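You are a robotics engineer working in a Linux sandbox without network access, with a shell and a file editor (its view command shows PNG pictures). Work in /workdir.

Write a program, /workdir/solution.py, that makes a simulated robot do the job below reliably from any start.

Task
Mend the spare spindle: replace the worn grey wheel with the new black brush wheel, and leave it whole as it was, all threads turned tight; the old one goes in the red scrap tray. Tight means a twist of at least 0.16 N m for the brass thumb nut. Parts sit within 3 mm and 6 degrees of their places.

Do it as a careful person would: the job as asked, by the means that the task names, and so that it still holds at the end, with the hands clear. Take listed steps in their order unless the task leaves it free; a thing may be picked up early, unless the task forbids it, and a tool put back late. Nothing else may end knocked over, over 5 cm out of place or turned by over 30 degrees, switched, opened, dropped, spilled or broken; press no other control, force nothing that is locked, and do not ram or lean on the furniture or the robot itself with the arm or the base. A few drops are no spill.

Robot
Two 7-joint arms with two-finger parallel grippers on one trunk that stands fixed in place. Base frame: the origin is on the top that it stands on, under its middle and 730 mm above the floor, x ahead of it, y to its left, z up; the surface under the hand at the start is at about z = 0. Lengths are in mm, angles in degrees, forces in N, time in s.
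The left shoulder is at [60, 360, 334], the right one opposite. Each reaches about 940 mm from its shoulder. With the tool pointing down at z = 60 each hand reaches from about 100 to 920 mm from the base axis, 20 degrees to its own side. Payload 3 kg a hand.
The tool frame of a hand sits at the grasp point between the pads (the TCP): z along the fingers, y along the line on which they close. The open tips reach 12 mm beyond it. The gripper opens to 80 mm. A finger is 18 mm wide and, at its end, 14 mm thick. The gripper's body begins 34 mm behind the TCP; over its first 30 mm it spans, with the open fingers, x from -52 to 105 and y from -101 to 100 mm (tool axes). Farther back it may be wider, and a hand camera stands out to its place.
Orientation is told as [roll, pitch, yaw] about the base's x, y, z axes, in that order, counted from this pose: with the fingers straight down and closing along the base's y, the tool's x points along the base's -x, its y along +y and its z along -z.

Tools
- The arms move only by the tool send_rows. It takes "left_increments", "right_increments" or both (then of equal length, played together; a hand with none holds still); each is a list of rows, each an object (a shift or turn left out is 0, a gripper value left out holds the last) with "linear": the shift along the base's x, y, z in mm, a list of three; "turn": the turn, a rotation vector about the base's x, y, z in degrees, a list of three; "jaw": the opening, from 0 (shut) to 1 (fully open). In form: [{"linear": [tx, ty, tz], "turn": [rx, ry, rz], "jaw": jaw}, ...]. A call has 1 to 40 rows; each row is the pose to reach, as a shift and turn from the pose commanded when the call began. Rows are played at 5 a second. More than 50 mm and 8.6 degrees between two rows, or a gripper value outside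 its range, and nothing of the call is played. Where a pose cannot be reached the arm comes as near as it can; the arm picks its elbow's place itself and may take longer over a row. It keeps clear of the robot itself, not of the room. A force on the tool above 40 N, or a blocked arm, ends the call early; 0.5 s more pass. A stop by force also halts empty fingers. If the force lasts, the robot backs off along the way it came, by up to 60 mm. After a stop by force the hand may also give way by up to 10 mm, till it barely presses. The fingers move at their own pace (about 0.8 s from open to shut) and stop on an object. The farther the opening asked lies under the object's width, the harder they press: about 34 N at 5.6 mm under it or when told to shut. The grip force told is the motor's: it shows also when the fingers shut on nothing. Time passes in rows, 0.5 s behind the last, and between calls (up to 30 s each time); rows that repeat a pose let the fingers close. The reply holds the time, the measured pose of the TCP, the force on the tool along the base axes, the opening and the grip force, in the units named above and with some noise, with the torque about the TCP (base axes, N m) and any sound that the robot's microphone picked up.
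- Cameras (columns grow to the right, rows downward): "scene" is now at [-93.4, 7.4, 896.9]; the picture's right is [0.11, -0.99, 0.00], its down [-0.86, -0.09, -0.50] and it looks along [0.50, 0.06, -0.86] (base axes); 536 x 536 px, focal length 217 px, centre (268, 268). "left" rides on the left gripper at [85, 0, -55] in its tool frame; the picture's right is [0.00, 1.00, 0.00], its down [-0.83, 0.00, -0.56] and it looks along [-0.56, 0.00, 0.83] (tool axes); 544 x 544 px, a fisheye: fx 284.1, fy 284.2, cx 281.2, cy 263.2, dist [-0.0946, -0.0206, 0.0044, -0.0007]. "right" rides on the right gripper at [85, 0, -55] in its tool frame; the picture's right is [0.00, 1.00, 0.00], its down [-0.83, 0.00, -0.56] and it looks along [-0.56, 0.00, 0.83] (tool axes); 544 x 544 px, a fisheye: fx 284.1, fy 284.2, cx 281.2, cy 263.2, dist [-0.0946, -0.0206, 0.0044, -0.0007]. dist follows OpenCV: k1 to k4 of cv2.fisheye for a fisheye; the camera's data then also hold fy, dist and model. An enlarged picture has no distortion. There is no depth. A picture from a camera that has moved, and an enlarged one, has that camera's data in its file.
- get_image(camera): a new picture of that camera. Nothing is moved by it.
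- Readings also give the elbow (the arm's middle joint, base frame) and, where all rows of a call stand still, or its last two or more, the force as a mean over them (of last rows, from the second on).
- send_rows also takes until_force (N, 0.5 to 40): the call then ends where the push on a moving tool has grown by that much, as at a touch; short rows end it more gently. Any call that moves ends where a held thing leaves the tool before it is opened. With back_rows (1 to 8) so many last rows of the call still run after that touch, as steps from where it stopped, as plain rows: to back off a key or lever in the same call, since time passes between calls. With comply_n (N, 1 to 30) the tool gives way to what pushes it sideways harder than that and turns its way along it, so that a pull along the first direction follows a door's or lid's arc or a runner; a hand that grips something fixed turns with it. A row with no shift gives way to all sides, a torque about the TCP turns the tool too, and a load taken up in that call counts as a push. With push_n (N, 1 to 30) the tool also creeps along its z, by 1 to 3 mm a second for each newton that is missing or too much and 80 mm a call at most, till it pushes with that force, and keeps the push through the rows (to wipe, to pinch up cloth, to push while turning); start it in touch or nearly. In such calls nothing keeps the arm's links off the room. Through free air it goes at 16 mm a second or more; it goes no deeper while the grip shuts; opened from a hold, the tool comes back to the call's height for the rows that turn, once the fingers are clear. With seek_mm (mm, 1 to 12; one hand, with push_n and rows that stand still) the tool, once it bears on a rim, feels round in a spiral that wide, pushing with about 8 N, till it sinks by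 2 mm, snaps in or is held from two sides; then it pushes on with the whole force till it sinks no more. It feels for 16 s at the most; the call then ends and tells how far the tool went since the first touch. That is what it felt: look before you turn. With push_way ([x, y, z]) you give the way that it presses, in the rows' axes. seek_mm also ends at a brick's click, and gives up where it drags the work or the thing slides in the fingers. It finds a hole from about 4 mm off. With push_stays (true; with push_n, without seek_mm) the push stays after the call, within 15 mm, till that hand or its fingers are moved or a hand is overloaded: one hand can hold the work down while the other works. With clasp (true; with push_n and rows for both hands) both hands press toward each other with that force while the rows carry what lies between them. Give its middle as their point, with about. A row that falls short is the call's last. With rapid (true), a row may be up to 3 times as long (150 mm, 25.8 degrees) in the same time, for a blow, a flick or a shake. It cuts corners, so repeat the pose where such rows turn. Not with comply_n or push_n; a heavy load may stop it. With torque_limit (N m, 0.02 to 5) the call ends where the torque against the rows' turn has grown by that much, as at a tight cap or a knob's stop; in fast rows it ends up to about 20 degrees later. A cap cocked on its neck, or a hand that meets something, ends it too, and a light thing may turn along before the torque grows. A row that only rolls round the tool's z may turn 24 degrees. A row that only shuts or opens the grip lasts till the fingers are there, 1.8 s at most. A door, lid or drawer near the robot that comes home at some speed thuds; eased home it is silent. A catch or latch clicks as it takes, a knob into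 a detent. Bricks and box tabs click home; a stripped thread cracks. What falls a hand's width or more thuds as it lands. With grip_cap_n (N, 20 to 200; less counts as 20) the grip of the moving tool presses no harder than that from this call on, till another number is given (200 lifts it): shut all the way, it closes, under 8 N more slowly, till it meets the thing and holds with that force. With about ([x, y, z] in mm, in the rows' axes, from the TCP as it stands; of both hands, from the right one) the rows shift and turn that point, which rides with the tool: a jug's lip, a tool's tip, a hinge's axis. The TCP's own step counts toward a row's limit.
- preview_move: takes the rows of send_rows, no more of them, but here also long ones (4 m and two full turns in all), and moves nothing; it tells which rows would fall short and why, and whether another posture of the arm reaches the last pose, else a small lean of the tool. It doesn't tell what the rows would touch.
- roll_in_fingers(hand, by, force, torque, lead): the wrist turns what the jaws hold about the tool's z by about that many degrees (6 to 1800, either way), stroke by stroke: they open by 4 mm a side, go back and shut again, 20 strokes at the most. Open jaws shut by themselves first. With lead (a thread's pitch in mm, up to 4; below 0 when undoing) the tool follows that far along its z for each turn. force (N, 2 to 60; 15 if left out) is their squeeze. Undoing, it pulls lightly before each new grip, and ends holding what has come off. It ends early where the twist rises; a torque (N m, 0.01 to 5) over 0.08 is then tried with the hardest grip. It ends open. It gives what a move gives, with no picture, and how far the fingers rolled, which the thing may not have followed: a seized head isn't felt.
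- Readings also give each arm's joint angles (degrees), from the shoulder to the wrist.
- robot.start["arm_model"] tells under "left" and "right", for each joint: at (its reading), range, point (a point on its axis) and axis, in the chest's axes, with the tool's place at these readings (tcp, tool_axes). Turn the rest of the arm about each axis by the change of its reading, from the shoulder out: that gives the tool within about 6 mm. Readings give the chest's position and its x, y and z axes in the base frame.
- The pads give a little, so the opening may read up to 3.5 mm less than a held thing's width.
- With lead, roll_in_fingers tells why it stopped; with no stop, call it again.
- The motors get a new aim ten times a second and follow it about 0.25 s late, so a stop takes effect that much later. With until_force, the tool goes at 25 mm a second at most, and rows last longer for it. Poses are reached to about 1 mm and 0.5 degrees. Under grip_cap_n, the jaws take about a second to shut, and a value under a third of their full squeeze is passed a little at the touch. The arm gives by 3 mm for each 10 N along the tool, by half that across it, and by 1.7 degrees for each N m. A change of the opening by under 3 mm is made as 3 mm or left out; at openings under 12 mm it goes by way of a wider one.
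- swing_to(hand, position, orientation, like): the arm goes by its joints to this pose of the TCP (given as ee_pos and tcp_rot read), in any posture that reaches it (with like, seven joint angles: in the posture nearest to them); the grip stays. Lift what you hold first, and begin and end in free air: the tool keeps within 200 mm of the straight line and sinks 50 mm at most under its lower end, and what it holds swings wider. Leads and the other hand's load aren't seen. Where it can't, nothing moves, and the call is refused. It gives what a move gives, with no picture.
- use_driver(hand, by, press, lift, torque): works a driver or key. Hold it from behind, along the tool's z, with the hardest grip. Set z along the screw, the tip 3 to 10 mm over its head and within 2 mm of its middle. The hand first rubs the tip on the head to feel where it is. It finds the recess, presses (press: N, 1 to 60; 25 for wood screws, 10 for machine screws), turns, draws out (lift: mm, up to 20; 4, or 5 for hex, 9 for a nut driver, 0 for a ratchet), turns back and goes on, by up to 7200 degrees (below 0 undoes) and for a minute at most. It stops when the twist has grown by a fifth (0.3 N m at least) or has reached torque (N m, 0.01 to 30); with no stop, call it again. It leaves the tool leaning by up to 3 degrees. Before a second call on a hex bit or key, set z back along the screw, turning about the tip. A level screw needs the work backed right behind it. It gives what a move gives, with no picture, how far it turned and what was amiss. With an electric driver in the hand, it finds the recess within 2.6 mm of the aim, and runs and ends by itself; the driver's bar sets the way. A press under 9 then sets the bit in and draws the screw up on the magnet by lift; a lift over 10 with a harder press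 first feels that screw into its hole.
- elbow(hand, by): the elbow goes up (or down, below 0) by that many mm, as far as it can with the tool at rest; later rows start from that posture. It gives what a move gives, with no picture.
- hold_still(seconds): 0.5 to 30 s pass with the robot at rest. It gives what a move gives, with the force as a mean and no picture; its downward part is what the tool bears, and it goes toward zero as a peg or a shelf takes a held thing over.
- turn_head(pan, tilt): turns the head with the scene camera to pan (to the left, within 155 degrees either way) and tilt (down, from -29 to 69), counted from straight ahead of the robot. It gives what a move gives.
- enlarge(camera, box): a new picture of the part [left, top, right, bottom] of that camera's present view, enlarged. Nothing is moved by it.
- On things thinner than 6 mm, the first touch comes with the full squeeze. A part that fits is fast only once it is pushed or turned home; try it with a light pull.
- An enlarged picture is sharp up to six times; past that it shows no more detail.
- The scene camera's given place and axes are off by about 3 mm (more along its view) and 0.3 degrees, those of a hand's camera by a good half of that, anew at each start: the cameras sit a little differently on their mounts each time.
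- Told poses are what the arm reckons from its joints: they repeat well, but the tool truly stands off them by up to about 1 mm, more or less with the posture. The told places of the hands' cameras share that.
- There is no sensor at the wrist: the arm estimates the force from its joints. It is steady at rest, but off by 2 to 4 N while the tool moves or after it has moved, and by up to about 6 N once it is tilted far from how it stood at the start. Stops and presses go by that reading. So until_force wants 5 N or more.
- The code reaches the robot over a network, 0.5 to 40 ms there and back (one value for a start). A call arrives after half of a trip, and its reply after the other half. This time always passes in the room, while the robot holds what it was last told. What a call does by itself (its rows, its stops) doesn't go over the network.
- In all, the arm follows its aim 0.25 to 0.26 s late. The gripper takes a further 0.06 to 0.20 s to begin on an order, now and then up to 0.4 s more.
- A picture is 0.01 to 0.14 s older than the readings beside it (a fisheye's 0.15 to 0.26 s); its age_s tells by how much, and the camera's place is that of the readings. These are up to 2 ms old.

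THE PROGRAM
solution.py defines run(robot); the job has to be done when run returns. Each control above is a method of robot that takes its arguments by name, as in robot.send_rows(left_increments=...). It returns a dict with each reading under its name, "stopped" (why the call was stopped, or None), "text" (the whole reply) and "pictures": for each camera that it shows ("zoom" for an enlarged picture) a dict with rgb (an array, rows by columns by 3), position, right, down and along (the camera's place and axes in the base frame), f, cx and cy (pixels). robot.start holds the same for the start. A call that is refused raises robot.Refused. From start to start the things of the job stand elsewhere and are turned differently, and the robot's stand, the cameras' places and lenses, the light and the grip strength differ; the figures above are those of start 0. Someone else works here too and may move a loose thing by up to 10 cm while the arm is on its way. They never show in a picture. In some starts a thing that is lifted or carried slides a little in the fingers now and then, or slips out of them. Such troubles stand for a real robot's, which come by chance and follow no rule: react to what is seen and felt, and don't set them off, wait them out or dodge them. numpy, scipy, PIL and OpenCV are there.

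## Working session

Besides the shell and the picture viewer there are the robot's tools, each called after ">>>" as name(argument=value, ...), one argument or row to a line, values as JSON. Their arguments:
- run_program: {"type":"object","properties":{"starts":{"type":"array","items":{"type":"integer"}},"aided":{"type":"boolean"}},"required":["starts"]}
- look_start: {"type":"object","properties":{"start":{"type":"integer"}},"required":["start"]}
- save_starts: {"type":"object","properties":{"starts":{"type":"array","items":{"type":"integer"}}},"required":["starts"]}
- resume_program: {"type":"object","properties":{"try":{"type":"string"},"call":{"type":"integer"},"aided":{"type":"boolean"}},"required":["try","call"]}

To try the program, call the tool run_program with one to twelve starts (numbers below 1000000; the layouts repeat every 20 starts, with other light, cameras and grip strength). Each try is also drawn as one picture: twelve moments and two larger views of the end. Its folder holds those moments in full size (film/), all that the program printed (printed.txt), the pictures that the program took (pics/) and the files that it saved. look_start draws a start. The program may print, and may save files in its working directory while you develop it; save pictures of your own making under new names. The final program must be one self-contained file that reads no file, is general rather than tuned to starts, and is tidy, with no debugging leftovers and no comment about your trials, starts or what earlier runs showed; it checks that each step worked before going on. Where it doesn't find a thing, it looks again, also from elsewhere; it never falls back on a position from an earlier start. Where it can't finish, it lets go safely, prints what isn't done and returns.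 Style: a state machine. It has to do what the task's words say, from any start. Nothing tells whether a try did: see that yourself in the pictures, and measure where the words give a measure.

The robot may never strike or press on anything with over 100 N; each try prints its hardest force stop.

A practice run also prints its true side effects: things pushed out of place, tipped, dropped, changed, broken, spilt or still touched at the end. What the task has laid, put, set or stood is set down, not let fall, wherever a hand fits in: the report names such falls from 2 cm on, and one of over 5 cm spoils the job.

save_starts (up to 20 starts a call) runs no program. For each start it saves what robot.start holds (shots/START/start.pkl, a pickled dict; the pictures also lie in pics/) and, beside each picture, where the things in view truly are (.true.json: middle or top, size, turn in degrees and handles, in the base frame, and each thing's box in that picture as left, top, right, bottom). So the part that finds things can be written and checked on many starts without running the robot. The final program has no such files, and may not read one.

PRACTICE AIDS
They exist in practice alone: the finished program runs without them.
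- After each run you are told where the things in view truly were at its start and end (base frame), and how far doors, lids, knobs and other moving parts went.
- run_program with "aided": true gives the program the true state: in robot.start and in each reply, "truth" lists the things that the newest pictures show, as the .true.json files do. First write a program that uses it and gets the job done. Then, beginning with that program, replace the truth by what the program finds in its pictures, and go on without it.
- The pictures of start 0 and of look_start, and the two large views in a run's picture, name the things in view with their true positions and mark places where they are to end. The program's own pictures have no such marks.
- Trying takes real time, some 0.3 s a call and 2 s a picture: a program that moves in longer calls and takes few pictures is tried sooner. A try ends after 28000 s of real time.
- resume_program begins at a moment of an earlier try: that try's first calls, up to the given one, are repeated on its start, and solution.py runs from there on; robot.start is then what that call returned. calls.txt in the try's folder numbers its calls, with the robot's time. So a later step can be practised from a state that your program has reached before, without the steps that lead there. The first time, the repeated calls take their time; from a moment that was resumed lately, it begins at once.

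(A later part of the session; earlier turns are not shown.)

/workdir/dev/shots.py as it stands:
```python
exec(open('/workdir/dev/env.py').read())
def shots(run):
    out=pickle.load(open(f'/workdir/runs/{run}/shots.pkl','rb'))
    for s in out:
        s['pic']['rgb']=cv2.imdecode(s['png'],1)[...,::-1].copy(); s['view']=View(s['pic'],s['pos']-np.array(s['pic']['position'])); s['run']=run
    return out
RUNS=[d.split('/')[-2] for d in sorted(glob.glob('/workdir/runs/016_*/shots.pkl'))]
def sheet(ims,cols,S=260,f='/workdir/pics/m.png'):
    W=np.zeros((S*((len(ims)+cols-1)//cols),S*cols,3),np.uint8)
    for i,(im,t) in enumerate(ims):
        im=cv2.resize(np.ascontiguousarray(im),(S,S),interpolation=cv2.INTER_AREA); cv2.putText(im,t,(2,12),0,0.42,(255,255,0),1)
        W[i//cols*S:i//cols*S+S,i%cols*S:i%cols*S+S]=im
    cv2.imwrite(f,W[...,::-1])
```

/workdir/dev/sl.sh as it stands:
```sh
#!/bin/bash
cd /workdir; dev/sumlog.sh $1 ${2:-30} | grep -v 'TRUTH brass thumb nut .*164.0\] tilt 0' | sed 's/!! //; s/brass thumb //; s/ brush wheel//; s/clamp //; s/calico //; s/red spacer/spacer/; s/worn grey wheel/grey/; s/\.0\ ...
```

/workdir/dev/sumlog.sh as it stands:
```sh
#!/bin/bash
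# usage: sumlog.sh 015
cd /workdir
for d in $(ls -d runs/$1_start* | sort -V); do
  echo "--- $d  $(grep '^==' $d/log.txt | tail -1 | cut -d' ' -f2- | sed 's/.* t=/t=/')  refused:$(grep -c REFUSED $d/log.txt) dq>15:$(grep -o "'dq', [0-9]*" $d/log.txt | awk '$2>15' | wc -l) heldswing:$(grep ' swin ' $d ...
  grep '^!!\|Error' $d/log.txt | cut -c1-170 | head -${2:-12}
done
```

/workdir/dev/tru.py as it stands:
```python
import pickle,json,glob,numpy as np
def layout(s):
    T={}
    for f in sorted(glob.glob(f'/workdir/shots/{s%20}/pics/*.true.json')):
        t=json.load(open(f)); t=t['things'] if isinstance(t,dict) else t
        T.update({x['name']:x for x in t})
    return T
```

```bash
cd /workdir; cat src/c_plan.py
```

```text
# ---------------------------------------------------------------------------- the arms' reach

class Arm:
    """Kinematics of one arm, for many postures at once."""

    HAND = np.array(            # balls in the tool frame: x, y, z, radius
        [[0, y, -6, 10] for y in (-47, -30, 30, 47)] + [[0, y, -62, 34] for y in (-72, -36, 0, 36, 72)]
        + [[0, y, -88, 30] for y in (-76, 76)] + [[-38, 0, -60, 24], [94, 0, -64, 24], [58, 0, -80, 18]]
        + [[0, 0, z, 48] for z in (-125, -170, -215, -260)], float)
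    LINKS = [(3, 4, 0.0, 70), (3, 4, 0.25, 65), (3, 4, 0.5, 65), (3, 4, 0.75, 65), (3, 4, 1.0, 62),
             (4, 6, 0.5, 55)]   # balls between two joints: from, to, share of the way, radius
    WRIST_BULGE = 60.0
    REST = np.array([0.0, -48.0, 0.0, 108.0, 0.0, 105.0, 0.0])

    def __init__(self, model, chest):
        self.zero = np.array(model['at'])
        self.low, self.high = np.array(model['range']).T
        self.points = np.array(model['point']) + chest
        self.axes = np.array(model['axis']) / length(model['axis'])[:, None]
        self.tcp = np.array(model['tcp']) + chest
        self.tool = np.array(model['tool_axes']).T
        self.shoulder = self.points[0, :2]
        self.radii = np.r_[self.HAND[:, 3], [link[3] for link in self.LINKS], 55, 55]

    def forward(self, joints):
        """TCP, tool axes, and a point and the axis of each joint."""
        turn, shift = np.tile(np.eye(3), (len(joints), 1, 1)), np.zeros((len(joints), 3))
        points, axes = [], []
        for point, axis, angle in zip(self.points, self.axes, (joints - self.zero).T):
            points.append(turn @ point + shift)
            axes.append(turn @ axis)
            turn = turn @ Rotation.from_rotvec(angle[:, None] * axis, degrees=True).as_matrix()
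            shift = points[-1] - turn @ point
        return turn @ self.tcp + shift, turn @ self.tool, np.stack(points, 1), np.stack(axes, 1)

    def solve(self, joints, position, tool, rounds, stiff=None):
        """The nearest joint angles for these poses, and by how many mm they miss them."""
        lever = 300.0
        for left in range(rounds, -1, -1):
            tcp, now, points, axes = self.forward(joints)
            error = np.hstack([(position - tcp) / lever, np.radians(turn_between(now, tool))])
            if left == 0:
                return joints, lever * length(error)
            effect = np.concatenate([np.cross(axes, tcp[:, None] - points) / lever, axes], 2)
            if stiff is not None:
                effect[:, stiff] = 0.0
            normal = np.swapaxes(effect, 1, 2) @ effect + 2e-3 * np.eye(6)
            step = np.degrees(effect @ np.linalg.solve(normal, error[..., None]))[..., 0]
            joints = joints + step / np.maximum(1.0, np.abs(step).max(1, keepdims=True) / 25.0)

    def postures(self, position, tool, swivel):
        """Elbow-up joint angles for these poses, with the upper arm rolled by swivel."""
        joints = np.tile([0.0, 10.0, 0.0, 125.0, 0.0, 55.0, 0.0], (len(position), 1))
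        joints[:, 2] = swivel
        wrist = (position - 150.0 * tool[..., 2])[:, :2] - self.shoulder
        joints[:, 0] = np.degrees(np.arctan2(wrist[:, 1], wrist[:, 0])) * np.sign(self.axes[0, 2]) - swivel
        _, now, _, axes = self.forward(joints)
        side = np.einsum('ij,ij->i', np.cross(now[..., 1], tool[..., 1]), axes[:, 6])
        joints[:, 6] = np.degrees(np.arctan2(side, np.einsum('ij,ij->i', now[..., 1], tool[..., 1])))
        joints, _ = self.solve(joints, position, tool, 16, stiff=2)
        middle = (self.low + self.high) / 2
        return middle + wrapped(joints - middle)

    def balls(self, joints):
        """Centres of the balls that wrap the hand, the wrist and the forearm."""
        tcp, tool, points, axes = self.forward(joints)
        hand = tcp[:, None] + np.einsum('nij,kj->nki', tool, self.HAND[:, :3])
        links = [points[:, a] + share * (points[:, b] - points[:, a]) for a, b, share, _ in self.LINKS]
        links += [points[:, 5] + way * self.WRIST_BULGE * axes[:, 5] for way in (-1, 1)]
        return np.concatenate([hand, np.stack(links, 1)], 1)

    def margin(self, joints):
        return np.minimum(joints - self.low, self.high - joints).min(-1)


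def off_post(points, xy, radius, top, bottom=0.0):
    """Distance from an upright cylinder."""
    return beyond(length(points[..., :2] - xy) - radius, np.maximum(points[..., 2] - top, bottom - points[..., 2]))


def off_box(points, xy, yaw, half, top):
    """Distance from a box that stands on the table."""
    offset = points - at(xy, 0.0)
    return beyond(beyond(np.abs(offset @ heading(yaw)) - half[0], np.abs(offset @ heading(yaw + 90.0)) - half[1]),
                  points[..., 2] - top)


def beyond(one, other):
    """Distance from a corner, given the distances beyond its two faces."""
    return np.hypot(np.maximum(one, 0), np.maximum(other, 0)) + np.minimum(np.maximum(one, other), 0)


def righting(part, cant, leans=LEANS):
    """For a part whose axis lies so in the tool frame: the lean that stands it best, and how high the axis rises."""
    rises = [(tool_axes(0.0, lean) @ cant)[2] for lean in leans]
    rises = np.abs(rises) if part.reversible else np.array(rises)
    return leans[rises.argmax()], rises.max()


@dataclass
class Bench:
    """What is known to be where."""
    spindle: np.ndarray = None
    tray: np.ndarray = None
    tray_yaw: float = 0.0
    leaflet: np.ndarray = None          # middle of its front foot
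    leaflet_yaw: float = 0.0            # from its front to its back
    far_edge: float = None
    left_edge: float = None
    right_edge: float = None
    stack: list = field(default_factory=lambda: list(AS_FOUND))
    loose: dict = field(default_factory=dict)       # part: the middle of its top
    taken: list = field(default_factory=list)       # places where something unknown was felt
    kept: list = field(default_factory=list)        # places that a hand will need
    fallen: set = field(default_factory=set)        # loose parts that may not lie flat and the right way up
    hemmed_in: set = field(default_factory=set)     # fallen parts that the stack keeps the hands from
    false_leads: list = field(default_factory=list)     # a part, and a place where something else looks like it

    mapped = property(lambda self: self.spindle is not None)
    middle = property(lambda self: self.spindle + [60.0, 0.0])      # of the room that the hands have

    def mark(self, part, fallen):
        self.fallen = self.fallen | {part} if fallen else self.fallen - {part}

    def top_of_stack(self):
        return seated_top(self.stack[-1]) if self.stack else SHOULDER_Z

    def perches(self):
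        """The levels at which a part may come to rest on the spindle."""
        return {self.top_of_stack(), self.top_of_stack() - HUB_HEIGHT, SHAFT_TIP_Z - 2.0}

    def on_spindle(self, point):
        return length(point[:2] - self.spindle) < DISC_RADIUS + 8.0 and point[2] > SHOULDER_Z

    def on_shaft(self, top, part):
        """Whether an upright part with its top there sits where it belongs, or the nut on the shaft's tip."""
        down = top[2] < self.top_of_stack() + part.height + 7.0
        return length(top[:2] - self.spindle) < 5.0 and (down or part is NUT)

    def settled(self, part, top, axis):
        """A part's top and axis, corrected: unless something is under it, a part that is not steep lies flat."""
        middle = top - axis * part.height / 2
        if part.reversible and axis[2] < 0.0:
            axis = -axis
        if abs(axis[2]) > 0.82 and self.off_things(at(middle, 0.0), (part,)) > part.radius - 4.0:
            floor = TRAY_FLOOR if self.beyond_tray(middle) < 0.0 else 0.0
            middle, axis = at(middle, floor + part.height / 2), UP * np.sign(axis[2])
        return middle + axis * part.height / 2, axis

    def beyond_tray(self, points):
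        """How far points lie outside the tray's walls, seen from above."""
        offset = at(points[..., :2] - self.tray, 0.0)
        return np.abs(offset @ heading(self.tray_yaw + np.array([0.0, 90.0])).T).max(-1) - TRAY_HALF

    def in_tray(self, top, part):
        """Whether a part with its top there lies flat on the tray's floor."""
        return self.beyond_tray(top) < 4.0 - part.radius and top[2] < TRAY_FLOOR + part.height + 6.0

    def off_spindle(self, points):
        gaps = [off_post(points, self.spindle, radius, seated_top(part) - upper)
                for part in self.stack for radius, _, upper, _ in part.bodies[:2]]
        return np.minimum.reduce(gaps + [off_box(points, self.spindle, 0.0, PLATE_HALF, PLATE_HEIGHT),
                                         off_post(points, self.spindle, FLANGE.hub, SHOULDER_Z),
                                         off_post(points, self.spindle, SHAFT_RADIUS, SHAFT_TIP_Z)])

    def off_tray(self, points):
        return beyond(np.abs(self.beyond_tray(points) + 2.0) - 2.0, points[..., 2] - TRAY_HEIGHT)

    def off_leaflet(self, points):
        if self.leaflet is None:
            return np.full(points.shape[:-1], np.inf)
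        back = heading(self.leaflet_yaw)
        box = off_box(points, self.leaflet + back[:2] * LEAFLET_DEPTH / 2, self.leaflet_yaw,
                      (LEAFLET_DEPTH / 2, LEAFLET_HALF), LEAFLET_HEIGHT)
        face = (LEAFLET_SLANT * UP - LEAFLET_HEIGHT * back) / np.hypot(LEAFLET_SLANT, LEAFLET_HEIGHT)
        return np.maximum(box, (points - at(self.leaflet, 0.0)) @ face)

    def off_room(self, points):
        """Distance from the walls, the next bench and the leaflet."""
        walls = np.minimum(self.far_edge - points[..., 0], points[..., 1] - self.right_edge) - 10.0
        return np.minimum.reduce([walls, beyond(self.left_edge - points[..., 1], points[..., 2] - LEAFLET_HEIGHT),
                                  self.off_leaflet(points)])

    def off_things(self, points, but=()):
        """Distance from the spindle, the tray and the loose parts, but for those that are named."""
        gaps = [off_post(points, top[:2], part.radius, max(top[2], 20.0))
                for part, top in self.loose.items() if part not in but]
        gaps += [off_post(points, xy, DISC_RADIUS, TRAY_HEIGHT) for xy in self.taken]
        gaps += [off(points) for name, off in (('spindle', self.off_spindle), ('tray', self.off_tray))
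                 if name not in but]
        return np.minimum.reduce(gaps + [np.full(points.shape[:-1], np.inf)])


@dataclass
class Stance:
    """A hand over the table."""
    side: str
    azimuth: float
    lean: float
    place: np.ndarray       # of the TCP, from CARRY_Z up
    joints: np.ndarray
    ease: float = 1.0
    jaw: float = 1.0        # where room is scarce: the opening, and the way from the part to the grip
    shift: np.ndarray = 0.0


class Planner:
    """Rates moves by their ease: 0 is touching or at a joint's stop, 1 is comfortable."""

    EASY_ANGLE, EASY_GAP = 14.0, 25.0
    BEST_EASE, FAIR_EASE, LEAST_EASE = 1.6, 0.4, 0.15
    MAST = [(75.0, 0.0, 150.0), (25.0, 0.0, np.inf)]        # radius, bottom, top
    ARM_BASE = [(100.0, 0.0, 140.0), (82.0, 0.0, 460.0), (125.0, 240.0, 440.0)]
    EYE = np.array([85.0, 0.0, -55.0])                      # a hand's camera in the tool frame
    EYE_AXES = np.array([[-0.56, 0.0, 0.83], [-0.83, 0.0, -0.56]])      # along, and down toward the fingers

    def __init__(self, start, bench):
        chest = np.array(start['chest position'])
        self.arms = {side: Arm(start['arm_model'][side], chest) for side in ('left', 'right')}
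        self.bench = bench
        self.other_arm = {side: self.arms[other].balls(Arm.REST[None])[0]
                          for side, other in (('left', 'right'), ('right', 'left'))}

    def off_body(self, points, mast=MAST):
        posts = [(np.zeros(2), mast)] + [(arm.shoulder, self.ARM_BASE) for arm in self.arms.values()]
        return np.minimum.reduce([off_post(points, xy, radius, top, bottom)
                                  for xy, shape in posts for radius, bottom, top in shape])

    def sight_gap(self, eyes, points, but=()):
        """By how much the lines from the eyes to these points miss the known things."""
        eyes, points = np.broadcast_arrays(eyes, points)
        way = points + np.multiply.outer(np.linspace(0.0, 0.8, 24) ** 2, eyes - points)
        gaps = [self.bench.off_leaflet(way), self.bench.off_things(way, but), self.off_body(way, self.MAST[:1])]
        return np.min(gaps, (0, 1))

    def sight(self, places, azimuths, lean, point, part):
        """The ways from a part to the camera of a hand at CARRY_Z; zero where that has no free view of it."""
        tool = tool_axes(azimuths, lean)
        eyes = at(places, CARRY_Z) + tool @ self.EYE
        ways = (eyes - point) / length(eyes - point)[..., None]
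        along, down = (-(ways * (tool @ axis)).sum(-1) for axis in self.EYE_AXES)
        free = self.sight_gap(eyes, point + 35.0 * ways, (part, 'tray')) > 5.0
        return ways * (free & (along > 0.88) & (down < 0.2))[..., None]

    def ease(self, side, joints, but=(), load=0.0):
        """Of postures. The hand may come near the things named in but; load is the radius of what it holds."""
        arm, bench = self.arms[side], self.bench
        balls = arm.balls(joints)
        other = (cdist(balls.reshape(-1, 3), self.other_arm[side]) - arm.radii).min(1)
        things = bench.off_things(balls, but)
        if 'fingers' in but:
            things[:, :4] = np.inf
        gap = np.minimum.reduce([bench.off_room(balls), things, self.off_body(balls), other.reshape(balls.shape[:2])])
        gap = np.minimum((gap - arm.radii).min(1), bench.off_room(balls[:, :4].mean(1)) - load)
        return np.minimum(np.minimum(arm.margin(joints) / self.EASY_ANGLE, gap / self.EASY_GAP), self.BEST_EASE)

    def trace(self, side, joints, path, but=(), load=0.0):
        """Follows poses (positions, tool axes) from these joint angles: their ease, and the last angles."""
        ease = np.inf
        for position, tool in path:
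            joints, miss = self.arms[side].solve(joints, position, tool, 4)
            ease = np.minimum(ease, np.minimum(self.ease(side, joints, but, load), 2.0 - miss / 3.0))
        return ease, joints

    def swings(self, side, starts, ends, load):
        """Ease of swings that go straight by the joints. The tool must not stray far or sink."""
        starts, ends = np.broadcast_arrays(starts, ends)
        joints = (starts[:, None] + np.linspace(0.0, 1.0, 20)[:, None] * (ends - starts)[:, None]).reshape(-1, 7)
        tcp = self.arms[side].forward(joints)[0].reshape(len(starts), -1, 3)
        stray = length(tcp - np.linspace(tcp[:, 0], tcp[:, -1], tcp.shape[1], axis=1)).max(1)
        sink = np.minimum(tcp[:, 0, 2], tcp[:, -1, 2]) - tcp[..., 2].min(1)
        ease = self.ease(side, joints, load=load).reshape(len(starts), -1).min(1)
        return np.where((stray < 175.0) & (sink < 38.0) & (tcp[..., 2].min(1) > SWING_Z - 38.0), ease, -np.inf)

    def route(self, side, start, goal, load=0.0):
        """Postures to swing through, the goal last, so that the arm clears the room. None if there are none."""
        need = min(1.0, *self.ease(side, np.array([start, goal]), load=load)) - 0.1
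        if self.swings(side, start[None], goal, load)[0] > need:
            return [goal]
        dice = np.random.default_rng(0)
        vias = dice.dirichlet((1.5, 1.5, 1.0), 250) @ np.array([start, goal, Arm.REST])
        vias += dice.normal(0.0, 12.0, vias.shape)
        vias = vias[self.ease(side, vias, load=load) > 1.0]
        first, last = self.swings(side, start, vias, load) > need, self.swings(side, vias, goal, load) > need
        way = np.abs(vias - start).max(1), np.abs(vias - goal).max(1)
        if (first & last).any():
            return [vias[np.where(first & last, way[0] + way[1], np.inf).argmin()], goal]
        pairs = np.array(list(itertools.product(vias[first][:15], vias[last][:15]))).reshape(-1, 2, 7)
        clear = pairs[self.swings(side, pairs[:, 0], pairs[:, 1], load) > need] if len(pairs) else []
        return [*clear[0], goal] if len(clear) else None

    def stances(self, sides, xy, z, leans, but=(), near=None, turn=0.0):
        """Ways to come down on xy as far as z and to turn there, the best first, with the joints at SWING_Z.

        Of ways that are alike in ease, those with joint angles near the given ones come first. Beside a shoulder,
        the hand may come in from farther out.
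        """
        azimuth, swivel = (a.ravel() for a in np.meshgrid(np.arange(-180.0, 180.0, 10.0), [-35.0, 0.0, 35.0, 70.0]))
        outward = min((xy[:2] - arm.shoulder for arm in self.arms.values()), key=length)
        asides = [np.zeros(2)]
        if length(outward) < 300.0 and 'spindle' not in but and z < CARRY_Z - HOVER:
            asides += [60.0 * (outward / length(outward) + [ahead, 0.0]) for ahead in (0.0, 1.0)]
        found = []
        for side, lean, aside in itertools.product(sides, leans, asides):
            place, tool, depth = grip_place(xy, azimuth, lean), tool_axes(azimuth, lean), max(z, lowest_grip(lean))
            low = self.arms[side].postures(at(place, depth), tool, swivel)
            rise = [at(place, depth), *np.linspace(at(place, depth + HOVER), at(place + aside, CARRY_Z), 4),
                    at(place + aside, SWING_Z)]
            ease, high = self.trace(side, low, [(position, tool) for position in rise], but)
            if turn:
                sweep = [(rise[0], tool_axes(azimuth + angle, lean)) for angle in np.linspace(0.0, turn, 10)]
                ease = np.minimum(ease, self.trace(side, low, sweep, but)[0])
            cost = np.abs(swivel) / 300.0 + (length(aside) + (0.0 if near is None else length(high - near))) / 400.0
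            found += [(ease[i] - cost[i], Stance(side, azimuth[i], lean, place[i] + aside, high[i], ease[i]))
                      for i in np.flatnonzero(ease > self.LEAST_EASE)]
        return ranked(found)

    def finger_room(self, part, point, stance):
        """How far the fingers, opened as the stance says, stay from other things on their way down to these points."""
        pad = 40.0 * stance.jaw
        finger = itertools.product((-9.0, 0.0, 9.0), (pad, pad + 14.0), (12.0, 0.0, -15.0, -30.0))
        fingers = np.array([(x, way * y, z) for x, y, z in finger for way in (-1, 1)])
        swept = fingers @ tool_axes(stance.azimuth, stance.lean).T + np.linspace(0.0, 150.0, 11)[:, None, None] * UP
        grips = at(grip_place(point, stance.azimuth, stance.lean), np.maximum(point[:, 2], lowest_grip(stance.lean)))
        return self.bench.off_things(grips[:, None, None] + swept, (part,)).min((1, 2))

    def rightings(self, part, point, axis):
        """Stances for gripping a fallen part, first those that let another lean stand it upright."""
        found = []
        for stance in self.stances(self.arms, point, point[2] + 5.0, LEANS, (part, 'fingers')):
            cant = axis @ tool_axes(stance.azimuth, stance.lean)
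            askew = abs(cant[1])
            if part.disc_colour and (askew > 0.45 or cant[2] > -0.7):
                continue
            span = part.hub * np.sqrt(1.0 - askew ** 2) + (part.height - part.hub_height / 2) * askew
            stance.jaw = min(1.0, (span + 5.0) / 40.0)
            shifts = np.array([ahead * heading(stance.azimuth) + up * UP for ahead in (0, -5, 5) for up in (0, 5, 10)])
            room = self.finger_room(part, point + shifts, stance)
            merit = np.where(room > -1.0, np.minimum(room, 4.0) / 4.0 - length(shifts) / 15.0, -np.inf)
            stance.shift = shifts[merit.argmax()]
            gain = min(righting(part, cant)[1], 0.85) - axis[2]
            handy = min(stance.ease, 0.8) + 0.4 * (stance.side == 'left')
            found.append((2.0 * gain - 3.0 * min(askew, 0.6) + handy + merit.max(), stance))
        return ranked(entry for entry in found if entry[0] > -np.inf)

    def carries(self, stance, part, places, azimuths, z, but=()):
        """Ease of carrying a part from a stance to each of these places and azimuths, and of lowering it there."""
        goal, tool = grip_place(places, azimuths, stance.lean), tool_axes(azimuths, stance.lean)
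        path = [(at(stance.place + share * (goal - stance.place), CARRY_Z),
                 tool_axes(stance.azimuth + share * (azimuths - stance.azimuth), stance.lean))
                for share in np.linspace(0.0, 1.0, 9)]
        start = np.tile(stance.joints, (len(goal), 1))
        ease, over = self.trace(stance.side, start, path, ('spindle', part), part.radius)
        for heights in (np.linspace(CARRY_Z, z, 4)[1:], [SWING_Z]):
            leg = [(at(goal, height), tool) for height in heights]
            ease = np.minimum(ease, self.trace(stance.side, over, leg, (part, *but), part.radius)[0])
        return ease

    def lookouts(self, stance, part, point, eyes):
        """Places and azimuths that show a point, first those from which it looks least as it does from these eyes."""
        ticks = np.linspace(-120.0, 120.0, 7)
        x, y, turn = (a.ravel() for a in np.meshgrid(ticks, ticks, np.linspace(-135.0, 135.0, 7)))
        places, azimuths = point[:2] + np.stack([x, y], 1), stance.azimuth + turn
        ways = self.sight(places, azimuths, stance.lean, point, part)
        ease = self.carries(stance, part, places, azimuths, CARRY_Z)
        alike = np.max([ways @ (eye - point) / length(eye - point) for eye in eyes], 0)
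        order = np.argsort(alike + np.abs(turn) / 3000.0)
        return [(places[i], azimuths[i]) for i in order if ways[i].any() and ease[i] > self.FAIR_EASE]

    def room(self, part, points):
        """How much room to spare a part has at these points of the table, with the hand that comes for it."""
        bench = self.bench
        gaps = [bench.off_room(points) - 30.0, self.off_body(at(points, CARRY_Z + 60.0)) - 30.0,
                bench.off_things(points, (part,)), bench.beyond_tray(points),
                length(points - at(bench.spindle, 0.0)) - 95.0]
        gaps += [length(points - at(xy, 0.0)) - 35.0 for xy in bench.kept if BLACK in bench.loose.keys() - {part}]
        return np.minimum.reduce(gaps) - part.radius

    def free_places(self, part):
        """Places on the table with room for this part, the best first, and their costs.

        Good places are near the spindle and handy for the left arm, and the way there leads over bare table.
        """
        bench = self.bench
        x, y = np.meshgrid(np.arange(150.0, bench.far_edge, 35.0), np.arange(bench.right_edge, bench.left_edge, 35.0))
        points = at(np.stack([x.ravel(), y.ravel()], 1), 0.0)
        room = self.room(part, points)
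        places, room = points[room > 20.0, :2], room[room > 20.0]
        way = at(np.linspace(np.broadcast_to(bench.spindle, places.shape), places, 12), 5.0)
        crossed = np.mean(np.minimum(bench.off_things(way, ('spindle', part)), bench.beyond_tray(way)) < part.radius, 0)
        reach = length(places - self.arms['left'].shoulder)
        costs = (length(places - bench.spindle) + np.abs(reach - 480.0)) / 500.0 + crossed
        costs -= np.minimum(room, 130.0 if part in bench.fallen else 60.0) / 80.0
        return places[np.argsort(costs)], np.sort(costs)

    def parkings(self, stance, part):
        """Places and azimuths to which a held part can be carried and set down, the best first."""
        places, costs = self.free_places(part)
        index, turn = (a.ravel() for a in np.meshgrid(range(min(len(places), 110)), np.arange(-120.0, 121.0, 30.0)))
        ease = self.carries(stance, part, places[index], stance.azimuth + turn, part.height + part.grip)
        order = np.argsort(costs[index] + np.abs(turn) / 400.0 - np.minimum(ease, 1.2))
        return [(places[index[i]], stance.azimuth + turn[i]) for i in order if ease[i] > self.LEAST_EASE]
```

```bash
cd /workdir; dev/sl.sh 034 40 | cut -c1-200
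```

```text
--- runs/034_start262 t=728 call 501
park: forced slip flange r 494 z 43
fit_pose #143 flange 1.25 [571.4 316.7 5. ] tilt 1 true ([570, 317, 5], 0)
park: the mop slipped out
fit_pose #177 mop 1.37 [154.9 129. 11.4] tilt 2 true ([157, 130, 15], 0)
lift_off: forced slip brown r 2 z 134
fit_pose #232 brown 0.98 [236.2 -45. 84.8] tilt 3 true ([235, -46, 85], 0)
The spindle is mended.
--- runs/034_start264 t=1008 call 729 refused:2
park: the nut slipped out
fit_pose #122 nut 1.67 [425.4 97.9 8.7] tilt 177 true ([425, 99, 9], 180)
fit_pose #163 nut 1.06 [392.5 48.9 17.9] tilt 90 true ([393, 49, 18], 90)
fit_pose #203 nut 1.30 [402.7 37.8 8.2] tilt 3 true ([403, 38, 9], 0)
lift_off: forced slip mop r 2 z 174
fit_pose #257 mop 1.19 [284.6 -95.6 130.9] tilt 0 true ([285, -95, 131], 0)
park: forced slip mop r 382 z 70
fit_pose #294 mop 1.51 [569.8 154.2 14.7] tilt 0 true ([570, 154, 15], 0)
park: forced slip spacer r 159 z 59
fit_pose #331 spacer 1.37 [220.1 49.9 8.3] tilt 1 true ([221, 50, 8], 0)
put_on: forced slip spacer r 136 z 220
fit_pose #485 spacer 0.97 [220.5 47. 15.3] tilt 90 true ([221, 47, 15], 90)
fetch: the fingers missed the spacer
fit_pose #516 spacer 0.94 [159.5 76.6 15.2] tilt 89 true ([160, 77, 15], 90)
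fit_pose #562 spacer 1.40 [ 364. -334.7 8.8] tilt 1 true ([364, -334, 8], 0)
The spindle is mended.
--- runs/034_start265 t=927 call 665 refused:2
park: forced slip brown r 141 z 210
fit_pose #194 brown 1.10 [289.8 140.3 26.9] tilt 13 true ([289, 139, 26], 15)
fit_pose #240 brown 0.94 [572. 118.3 11.5] tilt 1 true ([571, 117, 15], 0)
put_on: forced slip spacer r 344 z 220
fit_pose #369 spacer 1.35 [455.8 287.6 7.8] tilt 1 true ([456, 287, 8], 0)
pick_up: forced slip spacer r 358 z 66
fit_pose #411 spacer 1.37 [455. 289.7 8.2] tilt 1 true ([455, 289, 8], 0)
put_on: forced slip spacer r 412 z 244
fit_pose #487 spacer 0.64 [606.8 192. 5.6] tilt 1 true ([605, 191, 8], 0)
The spindle is mended.
--- runs/034_start267 t=878 call 615
park: forced slip brown r 169 z 211
fit_pose #195 brown 1.30 [292.6 51. 14.5] tilt 3 true ([293, 51, 15], 0)
fit_pose #230 brown 1.38 [464.6 398.5 15.3] tilt 1 true ([466, 399, 15], 0)
scrap: forced slip grey r 343 z 220
fit_pose #263 grey 0.75 [382.7 244.2 17.6] tilt 1 true ([384, 245, 19], 0)
put_on: forced slip black r 3 z 201
fit_pose #312 black 1.08 [285.2 -95.3 55.2] tilt 2 true ([285, -95, 55], 0)
put_on: forced slip spacer r 2 z 185
fit_pose #472 spacer 0.96 [285. -95.4 108.3] tilt 1 true ([285, -95, 108], 0)
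The spindle is mended.
--- runs/034_start268 t=745 call 589
park: forced slip mop r 124 z 210
fit_pose #158 mop 1.46 [322.9 20. 27.9] tilt 16 true ([323, 19, 28], 17)
park: forced slip mop r 133 z 220
fit_pose #194 mop 1.46 [335.3 33.6 26. ] tilt 14 true ([335, 33, 26], 14)
park: forced slip mop r 343 z 220
fit_pose #230 mop 1.50 [472.7 201.5 14.5] tilt 0 true ([473, 201, 15], 0)
lift_off: forced slip spacer r 2 z 177
fit_pose #281 spacer 0.33 [379.7 371.4 34.3] tilt 96 true ([235, -45, 108], 0)
examine: that is not the spacer
fit_pose #315 spacer 0.36 [367.7 373.9 22.9] tilt 82 true ([235, -45, 108], 0)
examine: that is not the spacer
search: the spacer is not seen
fit_pose #464 spacer 0.68 [273.3 374.6 37.6] tilt 82 true ([235, -45, 108], 0)
fetch: the fingers missed the spacer
fit_pose #497 spacer 0.54 [268.4 363.5 19.9] tilt 65 true ([235, -45, 108], 0)
examine: that is not the spacer
search: the spacer is not seen
Not done: the black is not on the spindle; the spacer is not on the spindle; the mop is not on the spindle; the flange is not on the spind
--- runs/034_start270 t=878 call 642
park: forced slip nut r 70 z 199
fit_pose #149 nut 1.51 [430.5 -11.4 7.8] tilt 179 true ([431, -11, 9], 180)
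fit_pose #188 nut 0.88 [393.7 5.2 15.8] tilt 95 true ([393, 5, 18], 90)
fit_pose #230 nut 1.08 [397.3 -8.4 8. ] tilt 4 true ([397, -8, 9], 0)
park: forced slip flange r 194 z 201
fit_pose #264 flange 1.09 [434.1 21.7 4.5] tilt 2 true ([435, 22, 5], 0)
put_on: forced slip black r 1 z 171
examine: no hand gets a view of the black
fit_pose #406 black 1.43 [ 288.4 -343.8 15.5] tilt 1 true ([285, -145, 55], 0)
fetch: the fingers missed the black
fit_pose #439 black 1.52 [ 288.8 -344.6 15.4] tilt 3 true ([285, -145, 55], 0)
fetch: the fingers missed the black
fit_pose #471 black 1.51 [ 288.9 -344.5 14.8] tilt 3 true ([285, -145, 55], 0)
fetch: the fingers missed the black
fit_pose #503 black 1.52 [ 288.8 -344.4 15.4] tilt 1 true ([285, -145, 55], 0)
fetch: the fingers missed the black
fit_pose #535 black 1.52 [ 288.8 -344.4 15.4] tilt 3 true ([285, -145, 55], 0)
fetch: the fingers missed the black
fit_pose #567 black 1.52 [ 288.7 -344.5 15.5] tilt 1 true ([285, -145, 55], 0)
fetch: the fingers missed the black
fit_pose #599 black 1.52 [ 288.6 -344.5 15.5] tilt 2 true ([285, -145, 55], 0)
fetch: the fingers missed the black
fit_pose #632 black 1.52 [ 288.9 -344.5 15.3] tilt 1 true ([285, -145, 55], 0)
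fetch: the fingers missed the black
Not done: the black is not on the spindle; the brown brush wheel is not on the spindle; the spacer is not on the spindle; the mop is not on the 
--- runs/034_start271 t=1188 call 832
park: forced slip brown r 289 z 217
fit_pose #188 brown 0.94 [464.2 124.5 32.7] tilt 22 true ([465, 124, 32], 23)
fit_pose #231 brown 1.27 [604.7 194.1 12.3] tilt 3 true ([606, 194, 15], 0)
scrap: forced slip grey r 123 z 211
fit_pose #266 grey 0.39 [313.8 21.4 22.6] tilt 7 true ([316, 23, 24], 12)
examine: that is not the grey
fit_pose #288 grey 0.44 [314.5 21. 21.3] tilt 6 true ([316, 23, 24], 12)
fit_pose #325 grey 0.80 [430.2 405. 10.2] tilt 2 true ([431, 404, 15], 0)
start_nut: forced slip nut r 80 z 220
fit_pose #560 nut 1.60 [317.4 140.1 7.6] tilt 179 true ([317, 140, 9], 180)
fetch: the nut slipped out
fit_pose #598 nut 1.59 [330.5 136.2 7.8] tilt 180 true ([331, 136, 9], 180)
fetch: the fingers missed the nut
fit_pose #631 nut 1.58 [241.7 110.2 9.7] tilt 180 true ([243, 110, 9], 180)
park: forced slip nut r 212 z 316
fit_pose #670 nut 1.53 [ 439.5 -227.1 7.1] tilt 179 true ([440, -227, 9], 180)
fit_pose #712 nut 0.93 [ 356.3 -294.1 17.8] tilt 90 true ([357, -294, 18], 90)
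fit_pose #752 nut 1.26 [ 371.5 -284.6 7.8] tilt 1 true ([372, -284, 9], 0)
The spindle is mended.
--- runs/034_start272 t=721 call 562
park: forced slip nut r 174 z 197
fit_pose #124 nut 1.16 [ 290.9 -159.6 8. ] tilt 1 true ([290, -161, 9], 0)
park: forced slip spacer r 85 z 203
fit_pose #195 spacer 1.09 [268.9 227.9 9.8] tilt 1 true ([272, 229, 8], 0)
lift_off: the brown slipped out
fit_pose #232 brown 0.97 [236.3 6.4 86.2] tilt 1 true ([235, 5, 85], 0)
put_on: forced slip spacer r 2 z 178
search: the spacer is not seen
search: the spacer is not seen
Not done: the spacer is not on the spindle; the mop is not on the spindle; the flange is not on the spindle; the nut is not on the spindle
--- runs/034_start273 t=1271 call 884 refused:8
park: the nut slipped out
fit_pose #136 nut 1.54 [390.1 83.1 8.4] tilt 180 true ([390, 83, 9], 180)
fit_pose #180 nut 0.87 [357.4 66.7 18.1] tilt 96 true ([356, 68, 18], 90)
park: forced slip nut r 178 z 244
fit_pose #216 nut 1.69 [337. 78.5 8.6] tilt 180 true ([337, 79, 9], 180)
park: forced slip nut r 160 z 326
fit_pose #267 nut 1.56 [116.6 233. 8.7] tilt 179 true ([115, 233, 9], 180)
park: forced slip nut r 283 z 244
fit_pose #307 nut 1.17 [206.3 173.7 7.9] tilt 178 true ([205, 173, 9], 180)
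park: forced slip nut r 178 z 316
fit_pose #347 nut 1.52 [459.7 65.5 8.1] tilt 179 true ([460, 65, 9], 180)
fit_pose #387 nut 0.94 [356.2 64.9 17.5] tilt 90 true ([356, 65, 18], 90)
fetch: the nut slipped out
fit_pose #423 nut 0.92 [351.4 59.8 17.9] tilt 90 true ([351, 60, 18], 90)
park: the nut slipped out
fit_pose #461 nut 1.18 [245.9 175.6 9.7] tilt 179 true ([245, 175, 9], 180)
fit_pose #501 nut 0.84 [378.9 77. 17.2] tilt 91 true ([378, 77, 17], 90)
fit_pose #541 nut 1.27 [371.1 52. 8.2] tilt 1 true ([371, 52, 9], 0)
park: the mop slipped out
fit_pose #595 mop 1.50 [570.3 168.1 14.9] tilt 1 true ([570, 168, 15], 0)
The spindle is mended.
--- runs/034_start275 t=700 call 524
park: forced slip nut r 469 z 82
fit_pose #124 nut 1.65 [492.9 321.5 7.7] tilt 179 true ([492, 322, 9], 180)
fit_pose #163 nut 0.92 [535. 314.2 17.4] tilt 90 true ([535, 315, 18], 90)
park: forced slip nut r 471 z 268
fit_pose #203 nut 1.28 [572.1 423.7 7.8] tilt 3 true ([571, 424, 9], 0)
park: forced slip brown r 246 z 214
fit_pose #291 brown 0.96 [ 314. -313.8 31.2] tilt 14 true ([314, -313, 30], 20)
fit_pose #332 brown 1.27 [ 361.3 -455.9 17.3] tilt 2 true ([360, -455, 15], 0)
put_on: forced slip mop r 66 z 220
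fit_pose #495 mop 0.18 [334.5 -27. 50.6] tilt 126 true ([131, 95, 15], 180)
examine: that is not the mop
fit_pose #524 mop 1.44 [131.6 95.3 15.9] tilt 179 true ([131, 95, 15], 180)
examine: the mop lies upside down
Not done: the mop is not on the spindle; the flange is not on the spindle; the nut is not on the spindle; the nut is not tight
--- runs/034_start276 t=817 call 584
park: forced slip nut r 261 z 54
fit_pose #125 nut 1.31 [393.8 110. 8.5] tilt 1 true ([393, 110, 9], 0)
scrap: forced slip grey r 339 z 220
fit_pose #232 grey 0.75 [275.3 274.5 14.6] tilt 3 true ([274, 275, 19], 0)
pick_up: the black slipped out
fit_pose #274 black 1.27 [ 236. -224.6 14.8] tilt 2 true ([236, -224, 15], 0)
pick_up: forced slip brown r 515 z 104
fit_pose #343 brown 1.27 [466.6 389. 16. ] tilt 1 true ([465, 390, 15], 0)
pick_up: forced slip spacer r 353 z 66
fit_pose #414 spacer 1.05 [499.4 111. 3.5] tilt 3 true ([500, 111, 8], 0)
The spindle is mended.
--- runs/034_start279 t=903 call 663
park: forced slip nut r 146 z 197
fit_pose #124 nut 1.30 [291.2 0.7 9.9] tilt 0 true ([291, 2, 9], 0)
put_on: forced slip black r 3 z 201
fit_pose #269 black 1.09 [ 285.5 -146.9 54.7] tilt 2 true ([285, -145, 55], 0)
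pick_up: forced slip spacer r 301 z 133
fit_pose #339 spacer 0.49 [188.2 149.3 3.7] tilt 2 true ([186, 150, 8], 0)
examine: that is not the spacer
search: the spacer is not seen
fit_pose #457 spacer 0.76 [185.5 147.7 5.1] tilt 19 true ([186, 150, 8], 0)
pick_up: forced slip mop r 457 z 197
fit_pose #525 mop 1.54 [568. 209.9 16.4] tilt 1 true ([568, 211, 15], 0)
The spindle is mended.
```

```bash
cd /workdir; awk '/forced slip black/{f=1} f' runs/034_start270/log.txt | head -45 | cut -c1-220; echo ......; awk '/forced slip red spacer r 2 /{f=1} f' runs/034_start272/log.txt | head -22 | cut -c1-220; echo ....;  awk '/forced slip red spacer r 2 /{f=1} f' runs/034_start268/log.txt | head -22 | cut -c1-220
```

```text
!! put_on: forced slip black brush wheel r 1 z 171
== recover black brush wheel t=520 call 365
  #366 521s send l  p [285.7, -145.9, 186.0] F [0.0, -0.3, 0.2] w 65.1 ff 0.1  
  #367 522s send l {'until_force': 14.0} p [286.2, -145.6, 210.6] F [-0.3, -0.6, -1.4] w 65.1 ff 0.1  
  #368 523s send l  p [285.8, -145.3, 221.0] F [0.5, -0.5, -1.0] w 65.1 ff 0.0  
!! TRUTH black brush wheel [285.0, -145.0, 55.0] tilt 0 [40.0, 70.0] hand [ 285.8 -145.3  221. ]
== search black brush wheel t=523 call 369
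  #372 527s send l  p [285.8, -145.4, 340.6] F [1.5, -0.8, 0.0] w 65.1 ff 0.0  
  #373 528s swin l  p [287.0, -145.0, 339.8] F [0.2, -0.5, 1.5] w 65.1 ff 0.1 ('q', [53, 17, 0, 98, 36, 96, 46], 'dq', 0) 
  #375 529s send l  p [287.2, -145.3, 219.7] F [0.6, -0.8, 0.3] w 79.9 ff 0.0  
    spot_part #377 black brush wheel 0.73 [ 283.4 -146.1   70. ] err [-1.6 -1.1  0. ] tilt 0 0.1s
    spot_part #377 black brush wheel 0.12 [ 274.3 -162.2  194. ] err [-10.7 -17.2 124. ] tilt 0 0.1s
    spot_part #377 black brush wheel 0.69 [ 283.4 -145.4   58. ] err [ -1.6  -0.4 -12. ] tilt 0 0.1s
== examine black brush wheel t=530 call 377
!! examine: no hand gets a view of the black brush wheel
== recover black brush wheel t=530 call 377
  #378 532s send l  p [287.0, -145.2, 219.8] F [0.3, -1.7, -0.7] w 79.9 ff 0.0  
!! TRUTH black brush wheel [285.0, -145.0, 55.0] tilt 0 [40.0, 70.0] hand [ 287.  -145.2  219.8]
== search black brush wheel t=532 call 379
  #382 536s send l  p [286.6, -145.8, 340.7] F [1.3, 0.1, -0.4] w 79.9 ff 0.0  
  #383 536s swin l  p [286.8, -145.8, 340.2] F [1.1, -0.2, -0.2] w 79.9 ff 0.0 ('q', [51, 17, 2, 98, 36, 96, 47], 'dq', 3) 
  #385 538s send l  p [287.5, -145.1, 219.7] F [0.3, -0.7, 0.9] w 79.9 ff 0.1  
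    spot_part #387 black brush wheel 0.18 [ 261.  -111.1   70. ] err [-24.   33.9   0. ] tilt 0 0.1s
    spot_part #387 black brush wheel 0.08 [ 260.3 -134.9  194. ] err [-24.7  10.1 124. ] tilt 0 0.1s
    spot_part #387 black brush wheel 0.18 [ 300.9 -106.9   58. ] err [ 15.9  38.1 -12. ] tilt 0 0.1s
    spot_part #389 black brush wheel 0.14 [ 301.2 -178.3   30. ] err [ 16.2 -33.3 -40. ] tilt 0 0.3s
    spot_part #389 black brush wheel 0.14 [ 292.8 -116.    46. ] err [  7.8  29.  -24. ] tilt 0 0.3s
    spot_patch #389 black brush wheel 0.64 [ 324.4 -272.6   24.5] err [  39.4 -127.6  -45.5] tilt 0 0.3s
== examine black brush wheel t=540 call 389
  #391 542s send l  p [287.5, -145.1, 340.1] F [0.6, -0.2, -1.4] w 79.9 ff 0.0  
  #392 544s swin l  p [325.2, -272.2, 339.8] F [-0.8, -1.0, 1.3] w 79.9 ff 0.1 ('q', [62, 24, -1, 86, 26, 71, 83], 'dq', 0) 
  #394 545s send l  p [325.9, -272.4, 220.8] F [0.3, 0.5, -0.1] w 79.9 ff 0.1  
    spot_patch #396 black brush wheel 0.04 [ 344.8 -164.6   24.5] err [ 59.8 -19.6 -45.5] tilt 0 0.2s
    spot_part #396 black brush wheel 0.08 [ 279.2 -176.4   30. ] err [ -5.8 -31.4 -40. ] tilt 0 0.1s
  #400 551s send l  p [445.0, -193.7, 220.1] F [-0.2, -2.0, -1.0] w 79.9 ff 0.1  
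  #404 554s send l  p [325.6, -152.8, 219.8] F [0.6, -0.3, -0.6] w 79.9 ff 0.1  
!! fit_pose #406 black brush wheel 1.43 [ 288.4 -343.8   15.5] tilt 1 bearing -106 true ([285.0, -145.0, 55.0], 0)
== fetch black brush wheel t=555 call 406
  #408 564s send l  p [325.0, -152.4, 340.4] F [0.4, 1.2, -0.3] w 79.9 ff 0.1  
  #409 567s swin l  p [390.0, -206.4, 370.9] F [-1.1, -0.5, -2.3] w 79.9 ff 0.1 ('q', [32, 37, 46, 67, -29, 100, -1], 'dq', 2) 
  #410 568s swin l  p [348.5, -339.8, 340.2] F [-1.3, 2.2, -0.7] w 79.9 ff 0.1 ('q', [38, 65, 79, 48, -64, 99, -24], 'dq', 2) 
  #412 569s send l  p [348.8, -340.0, 220.5] F [-0.1, -1.1, -1.1] w 79.9 ff 0.1  
  #413 570s send l  p [288.2, -344.4, 137.1] F [-0.5, -0.1, -1.1] w 51.9 ff 0.0  
  #414 572s send l  p [287.6, -343.7, 88.2] F [-1.2, 1.9, -1.0] w 51.9 ff 0.1  
  #415 574s send l {'until_force': 8.0} p [288.5, -344.1, 47.9] F [0.6, -0.8, 0.7] w 51.9 ff 0.0  
......
!! put_on: forced slip red spacer r 2 z 178
== recover red spacer t=468 call 354
  #355 469s send l  p [237.0, 6.0, 177.3] F [-1.8, 1.3, 4.3] w 53.3 ff 0.0  
  #356 471s send l {'until_force': 14.0} p [236.6, 6.1, 210.5] F [-1.0, 0.8, 0.9] w 53.3 ff 0.1  
  #357 472s send l  p [237.6, 6.2, 219.7] F [-0.7, 0.0, 0.4] w 53.3 ff 0.1  
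!! TRUTH red spacer [235.0, 5.0, 108.0] tilt 0 [100.0, 116.0] hand [237.6   6.2 219.7]
== search red spacer t=472 call 358
  #361 475s send l  p [236.8, 6.5, 340.9] F [-0.6, 0.7, 1.1] w 53.3 ff 0.1  
  #362 476s swin l  p [237.9, 6.0, 340.5] F [-1.3, 0.5, 1.2] w 53.3 ff 0.1 ('q', [46, -8, 0, 129, 32, 94, 39], 'dq', 3) 
  #364 477s send l  p [237.9, 5.1, 220.3] F [-1.3, 0.2, 2.7] w 79.9 ff 0.1  
    spot_part #366 red spacer 0.34 [235.9   5.8 104. ] err [  0.9   0.8 -12. ] tilt 0 0.0s
    spot_part #366 red spacer 0.31 [228.9   3.7 180. ] err [-6.1 -1.3 64. ] tilt 0 0.0s
    spot_part #366 red spacer 0.37 [234.5   5.8 116. ] err [-0.5  0.8  0. ] tilt 0 0.0s
    spot_part #368 red spacer 0.16 [ 289.6 -130.3   16. ] err [  54.6 -135.3 -100. ] tilt 0 0.2s
    spot_part #368 red spacer 0.27 [199.3  58.7  32. ] err [-35.7  53.7 -84. ] tilt 0 0.2s
    spot_patch #368 red spacer 0.26 [386.6  23.5   7.5] err [ 151.6   18.5 -108.5] tilt 0 0.3s
  #370 481s send l  p [237.0, 6.1, 340.2] F [-0.9, -0.4, 0.2] w 79.9 ff 0.1  
  #371 484s swin l  p [310.5, 360.1, 693.1] F [-1.0, 0.6, -0.1] w 79.9 ff 0.0 ('q', [0, -48, 0, 108, 0, 105, 0], 'dq', 0) 
    spot_part #377 red spacer 0.17 [ 399.3 -166.3   16. ] err [ 164.3 -171.3 -100. ] tilt 0 0.5s
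    spot_part #377 red spacer 0.34 [191.1  62.6  32. ] err [-43.9  57.6 -84. ] tilt 0 0.5s
    spot_patch #377 red spacer 0.15 [ 446.4 -217.6    7.5] err [ 211.4 -222.6 -108.5] tilt 0 1.8s
    spot_part #378 red spacer 0.28 [255.3 278.1  16. ] err [  20.3  273.1 -100. ] tilt 0 0.5s
....
!! lift_off: forced slip red spacer r 2 z 177
== recover red spacer t=332 call 239
  #240 332s send l  p [237.1, -45.5, 190.7] F [1.0, 3.0, -2.9] w 54.1 ff 0.0  
  #241 334s send l {'until_force': 14.0} p [237.3, -45.6, 210.0] F [-0.4, 2.3, -3.2] w 54.1 ff 0.1  
  #242 334s send l  p [236.9, -45.5, 220.5] F [0.4, 0.7, -4.2] w 54.1 ff 0.1  
!! TRUTH red spacer [235.0, -45.0, 108.0] tilt 0 [100.0, 116.0] hand [236.9 -45.5 220.5]
== search red spacer t=334 call 243
  #246 338s send l  p [236.7, -45.3, 339.3] F [-0.3, 1.0, -4.5] w 54.1 ff 0.0  
  #247 339s swin l  p [237.2, -45.5, 339.7] F [-1.3, 1.1, -4.3] w 54.1 ff 0.0 ('q', [34, -1, 16, 122, 35, 94, 42], 'dq', 18) 
  #249 340s send l  p [237.0, -45.9, 219.6] F [1.0, 3.5, -2.2] w 80.0 ff 0.0  
    spot_part #251 red spacer 0.35 [236.  -44.8 104. ] err [  1.    0.2 -12. ] tilt 0 0.1s
    spot_part #251 red spacer 0.23 [231.8 -45.5 180. ] err [-3.2 -0.5 64. ] tilt 0 0.1s
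    spot_part #251 red spacer 0.36 [235.3 -44.8 116. ] err [0.3 0.2 0. ] tilt 0 0.1s
    spot_part #253 red spacer 0.16 [ 248.3 -169.5   16. ] err [  13.3 -124.5 -100. ] tilt 0 0.2s
    spot_part #253 red spacer 0.28 [200.  -98.1  32. ] err [-35.  -53.1 -84. ] tilt 0 0.2s
    spot_patch #253 red spacer 0.08 [ 243.1 -163.2    7.5] err [   8.1 -118.2 -108.5] tilt 0 0.3s
  #255 345s send l  p [237.2, -45.6, 340.4] F [1.4, 2.9, -3.1] w 80.0 ff 0.0  
  #256 347s swin l  p [310.3, 360.2, 693.2] F [1.8, 2.3, -3.4] w 80.0 ff 0.1 ('q', [0, -48, 0, 108, 0, 105, 0], 'dq', 0) 
    spot_part #262 red spacer 0.29 [403.5 209.9  16. ] err [ 168.5  254.9 -100. ] tilt 0 0.5s
    spot_part #262 red spacer 0.31 [196.5   4.6  32. ] err [-38.5  49.6 -84. ] tilt 0 0.5s
    spot_patch #262 red spacer 0.20 [477.6 148.4   7.5] err [ 242.6  193.4 -108.5] tilt 0 1.7s
    spot_part #263 red spacer 0.26 [261.8 207.8  16. ] err [  26.8  252.8 -100. ] tilt 0 0.5s
```

```bash
cd /workdir; cat dev/gdata.py dev/fits.py dev/showfit.py; cat dev/env.py
```

```text
exec(open('/workdir/dev/shots.py').read())
import os
PART={p.name:p for p in AS_FOUND+[BLACK]}
def entries(run,f='gauge_top'):
    D=pickle.load(open(f'/workdir/runs/{run}/data.pkl','rb'))
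    files={}
    for j in glob.glob(f'/workdir/runs/{run}/pics/*.json'):
        if 'true' in j: continue
        p=json.load(open(j)); files[tuple(np.round(p['position']+p['along']+[p['f']],1))]=j[:-5]
    for d in D:
        if d['f']!=f: continue
        if d['png'] is not None: rgb=cv2.imdecode(d['png'],1)[...,::-1].copy()
        else:
            k=tuple(np.round(list(d['pic']['position'])+list(d['pic']['along'])+[d['pic']['f']],1))
            if k not in files: continue
            rgb=cv2.imread(files[k]+'.png')[...,::-1].copy()
        d['view']=View({**d['pic'],'rgb':rgb},d['pos']-np.array(d['pic']['position'])); d['P']=PART[d['part']]; d['run']=run
        t=d['truth'].get(d['part']); d['true']=t and np.array([*t['centre'][:2],t['foot_top_z'][1]])
        yield d
exec(open('/workdir/dev/gdata.py').read())
def fits(run):
    for d in pickle.load(open(f'/workdir/runs/{run}/data.pkl','rb')):
        if d['f']!='fit_pose': continue
        d['V']=[View({**v['pic'],'rgb':cv2.imdecode(v['png'],1)[...,::-1].copy()},v['pos']-np.array(v['pic']['position'])) for v in d['views']]
        d['P']=PART[d['part']]; d['run']=run; d['t']=d['truth'].get(d['part']); yield d
def draw(v,part,middle,axis):
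    im=v.picture['rgb'].copy(); e=np.cross(axis,[1,0.1,0.05]); e/=length(e); f=np.cross(axis,e); a=np.radians(np.arange(0,360,10.))[:,None]
    top=middle
    for r,_,*ds in part.bodies:
        for dd in ds: cv2.polylines(im,[v.pixels(top-dd*axis+r*(np.cos(a)*e+np.sin(a)*f)).astype(np.int32)],True,(255,0,255),1)
    return im
import sys; sys.path.insert(0,'/workdir/dev')
from env import *
D=[d for d in pickle.load(open(f'/workdir/runs/{sys.argv[1]}/data.pkl','rb')) if d['f']=='fit_pose']
rows=[]
for k in map(int,sys.argv[2:]):
    d=D[k]; print(d['call'],d['part'],d['out'],d['guess'])
    rows.append(np.hstack([cv2.resize(cv2.imdecode(v['png'],1),(330,330)) for v in d['views']]))
cv2.imwrite('/workdir/pics/m.png',np.vstack(rows))
import sys,glob,json,time,pickle; sys.path.insert(0,'/workdir/dev')
from tru import *
exec(''.join(open('/workdir/src/'+f).read() for f in('a_facts.py','b_vision.py','c_plan.py')))
np.set_printoptions(precision=2,suppress=True,linewidth=200)
def load(f):
    f=f.replace('.png',''); p=json.load(open(f+'.json')); p['rgb']=cv2.imread(f+'.png')[...,::-1].copy(); return p
def pics(run): return sorted(glob.glob(f'/workdir/runs/{run}/pics/*.png'))[3:]
```

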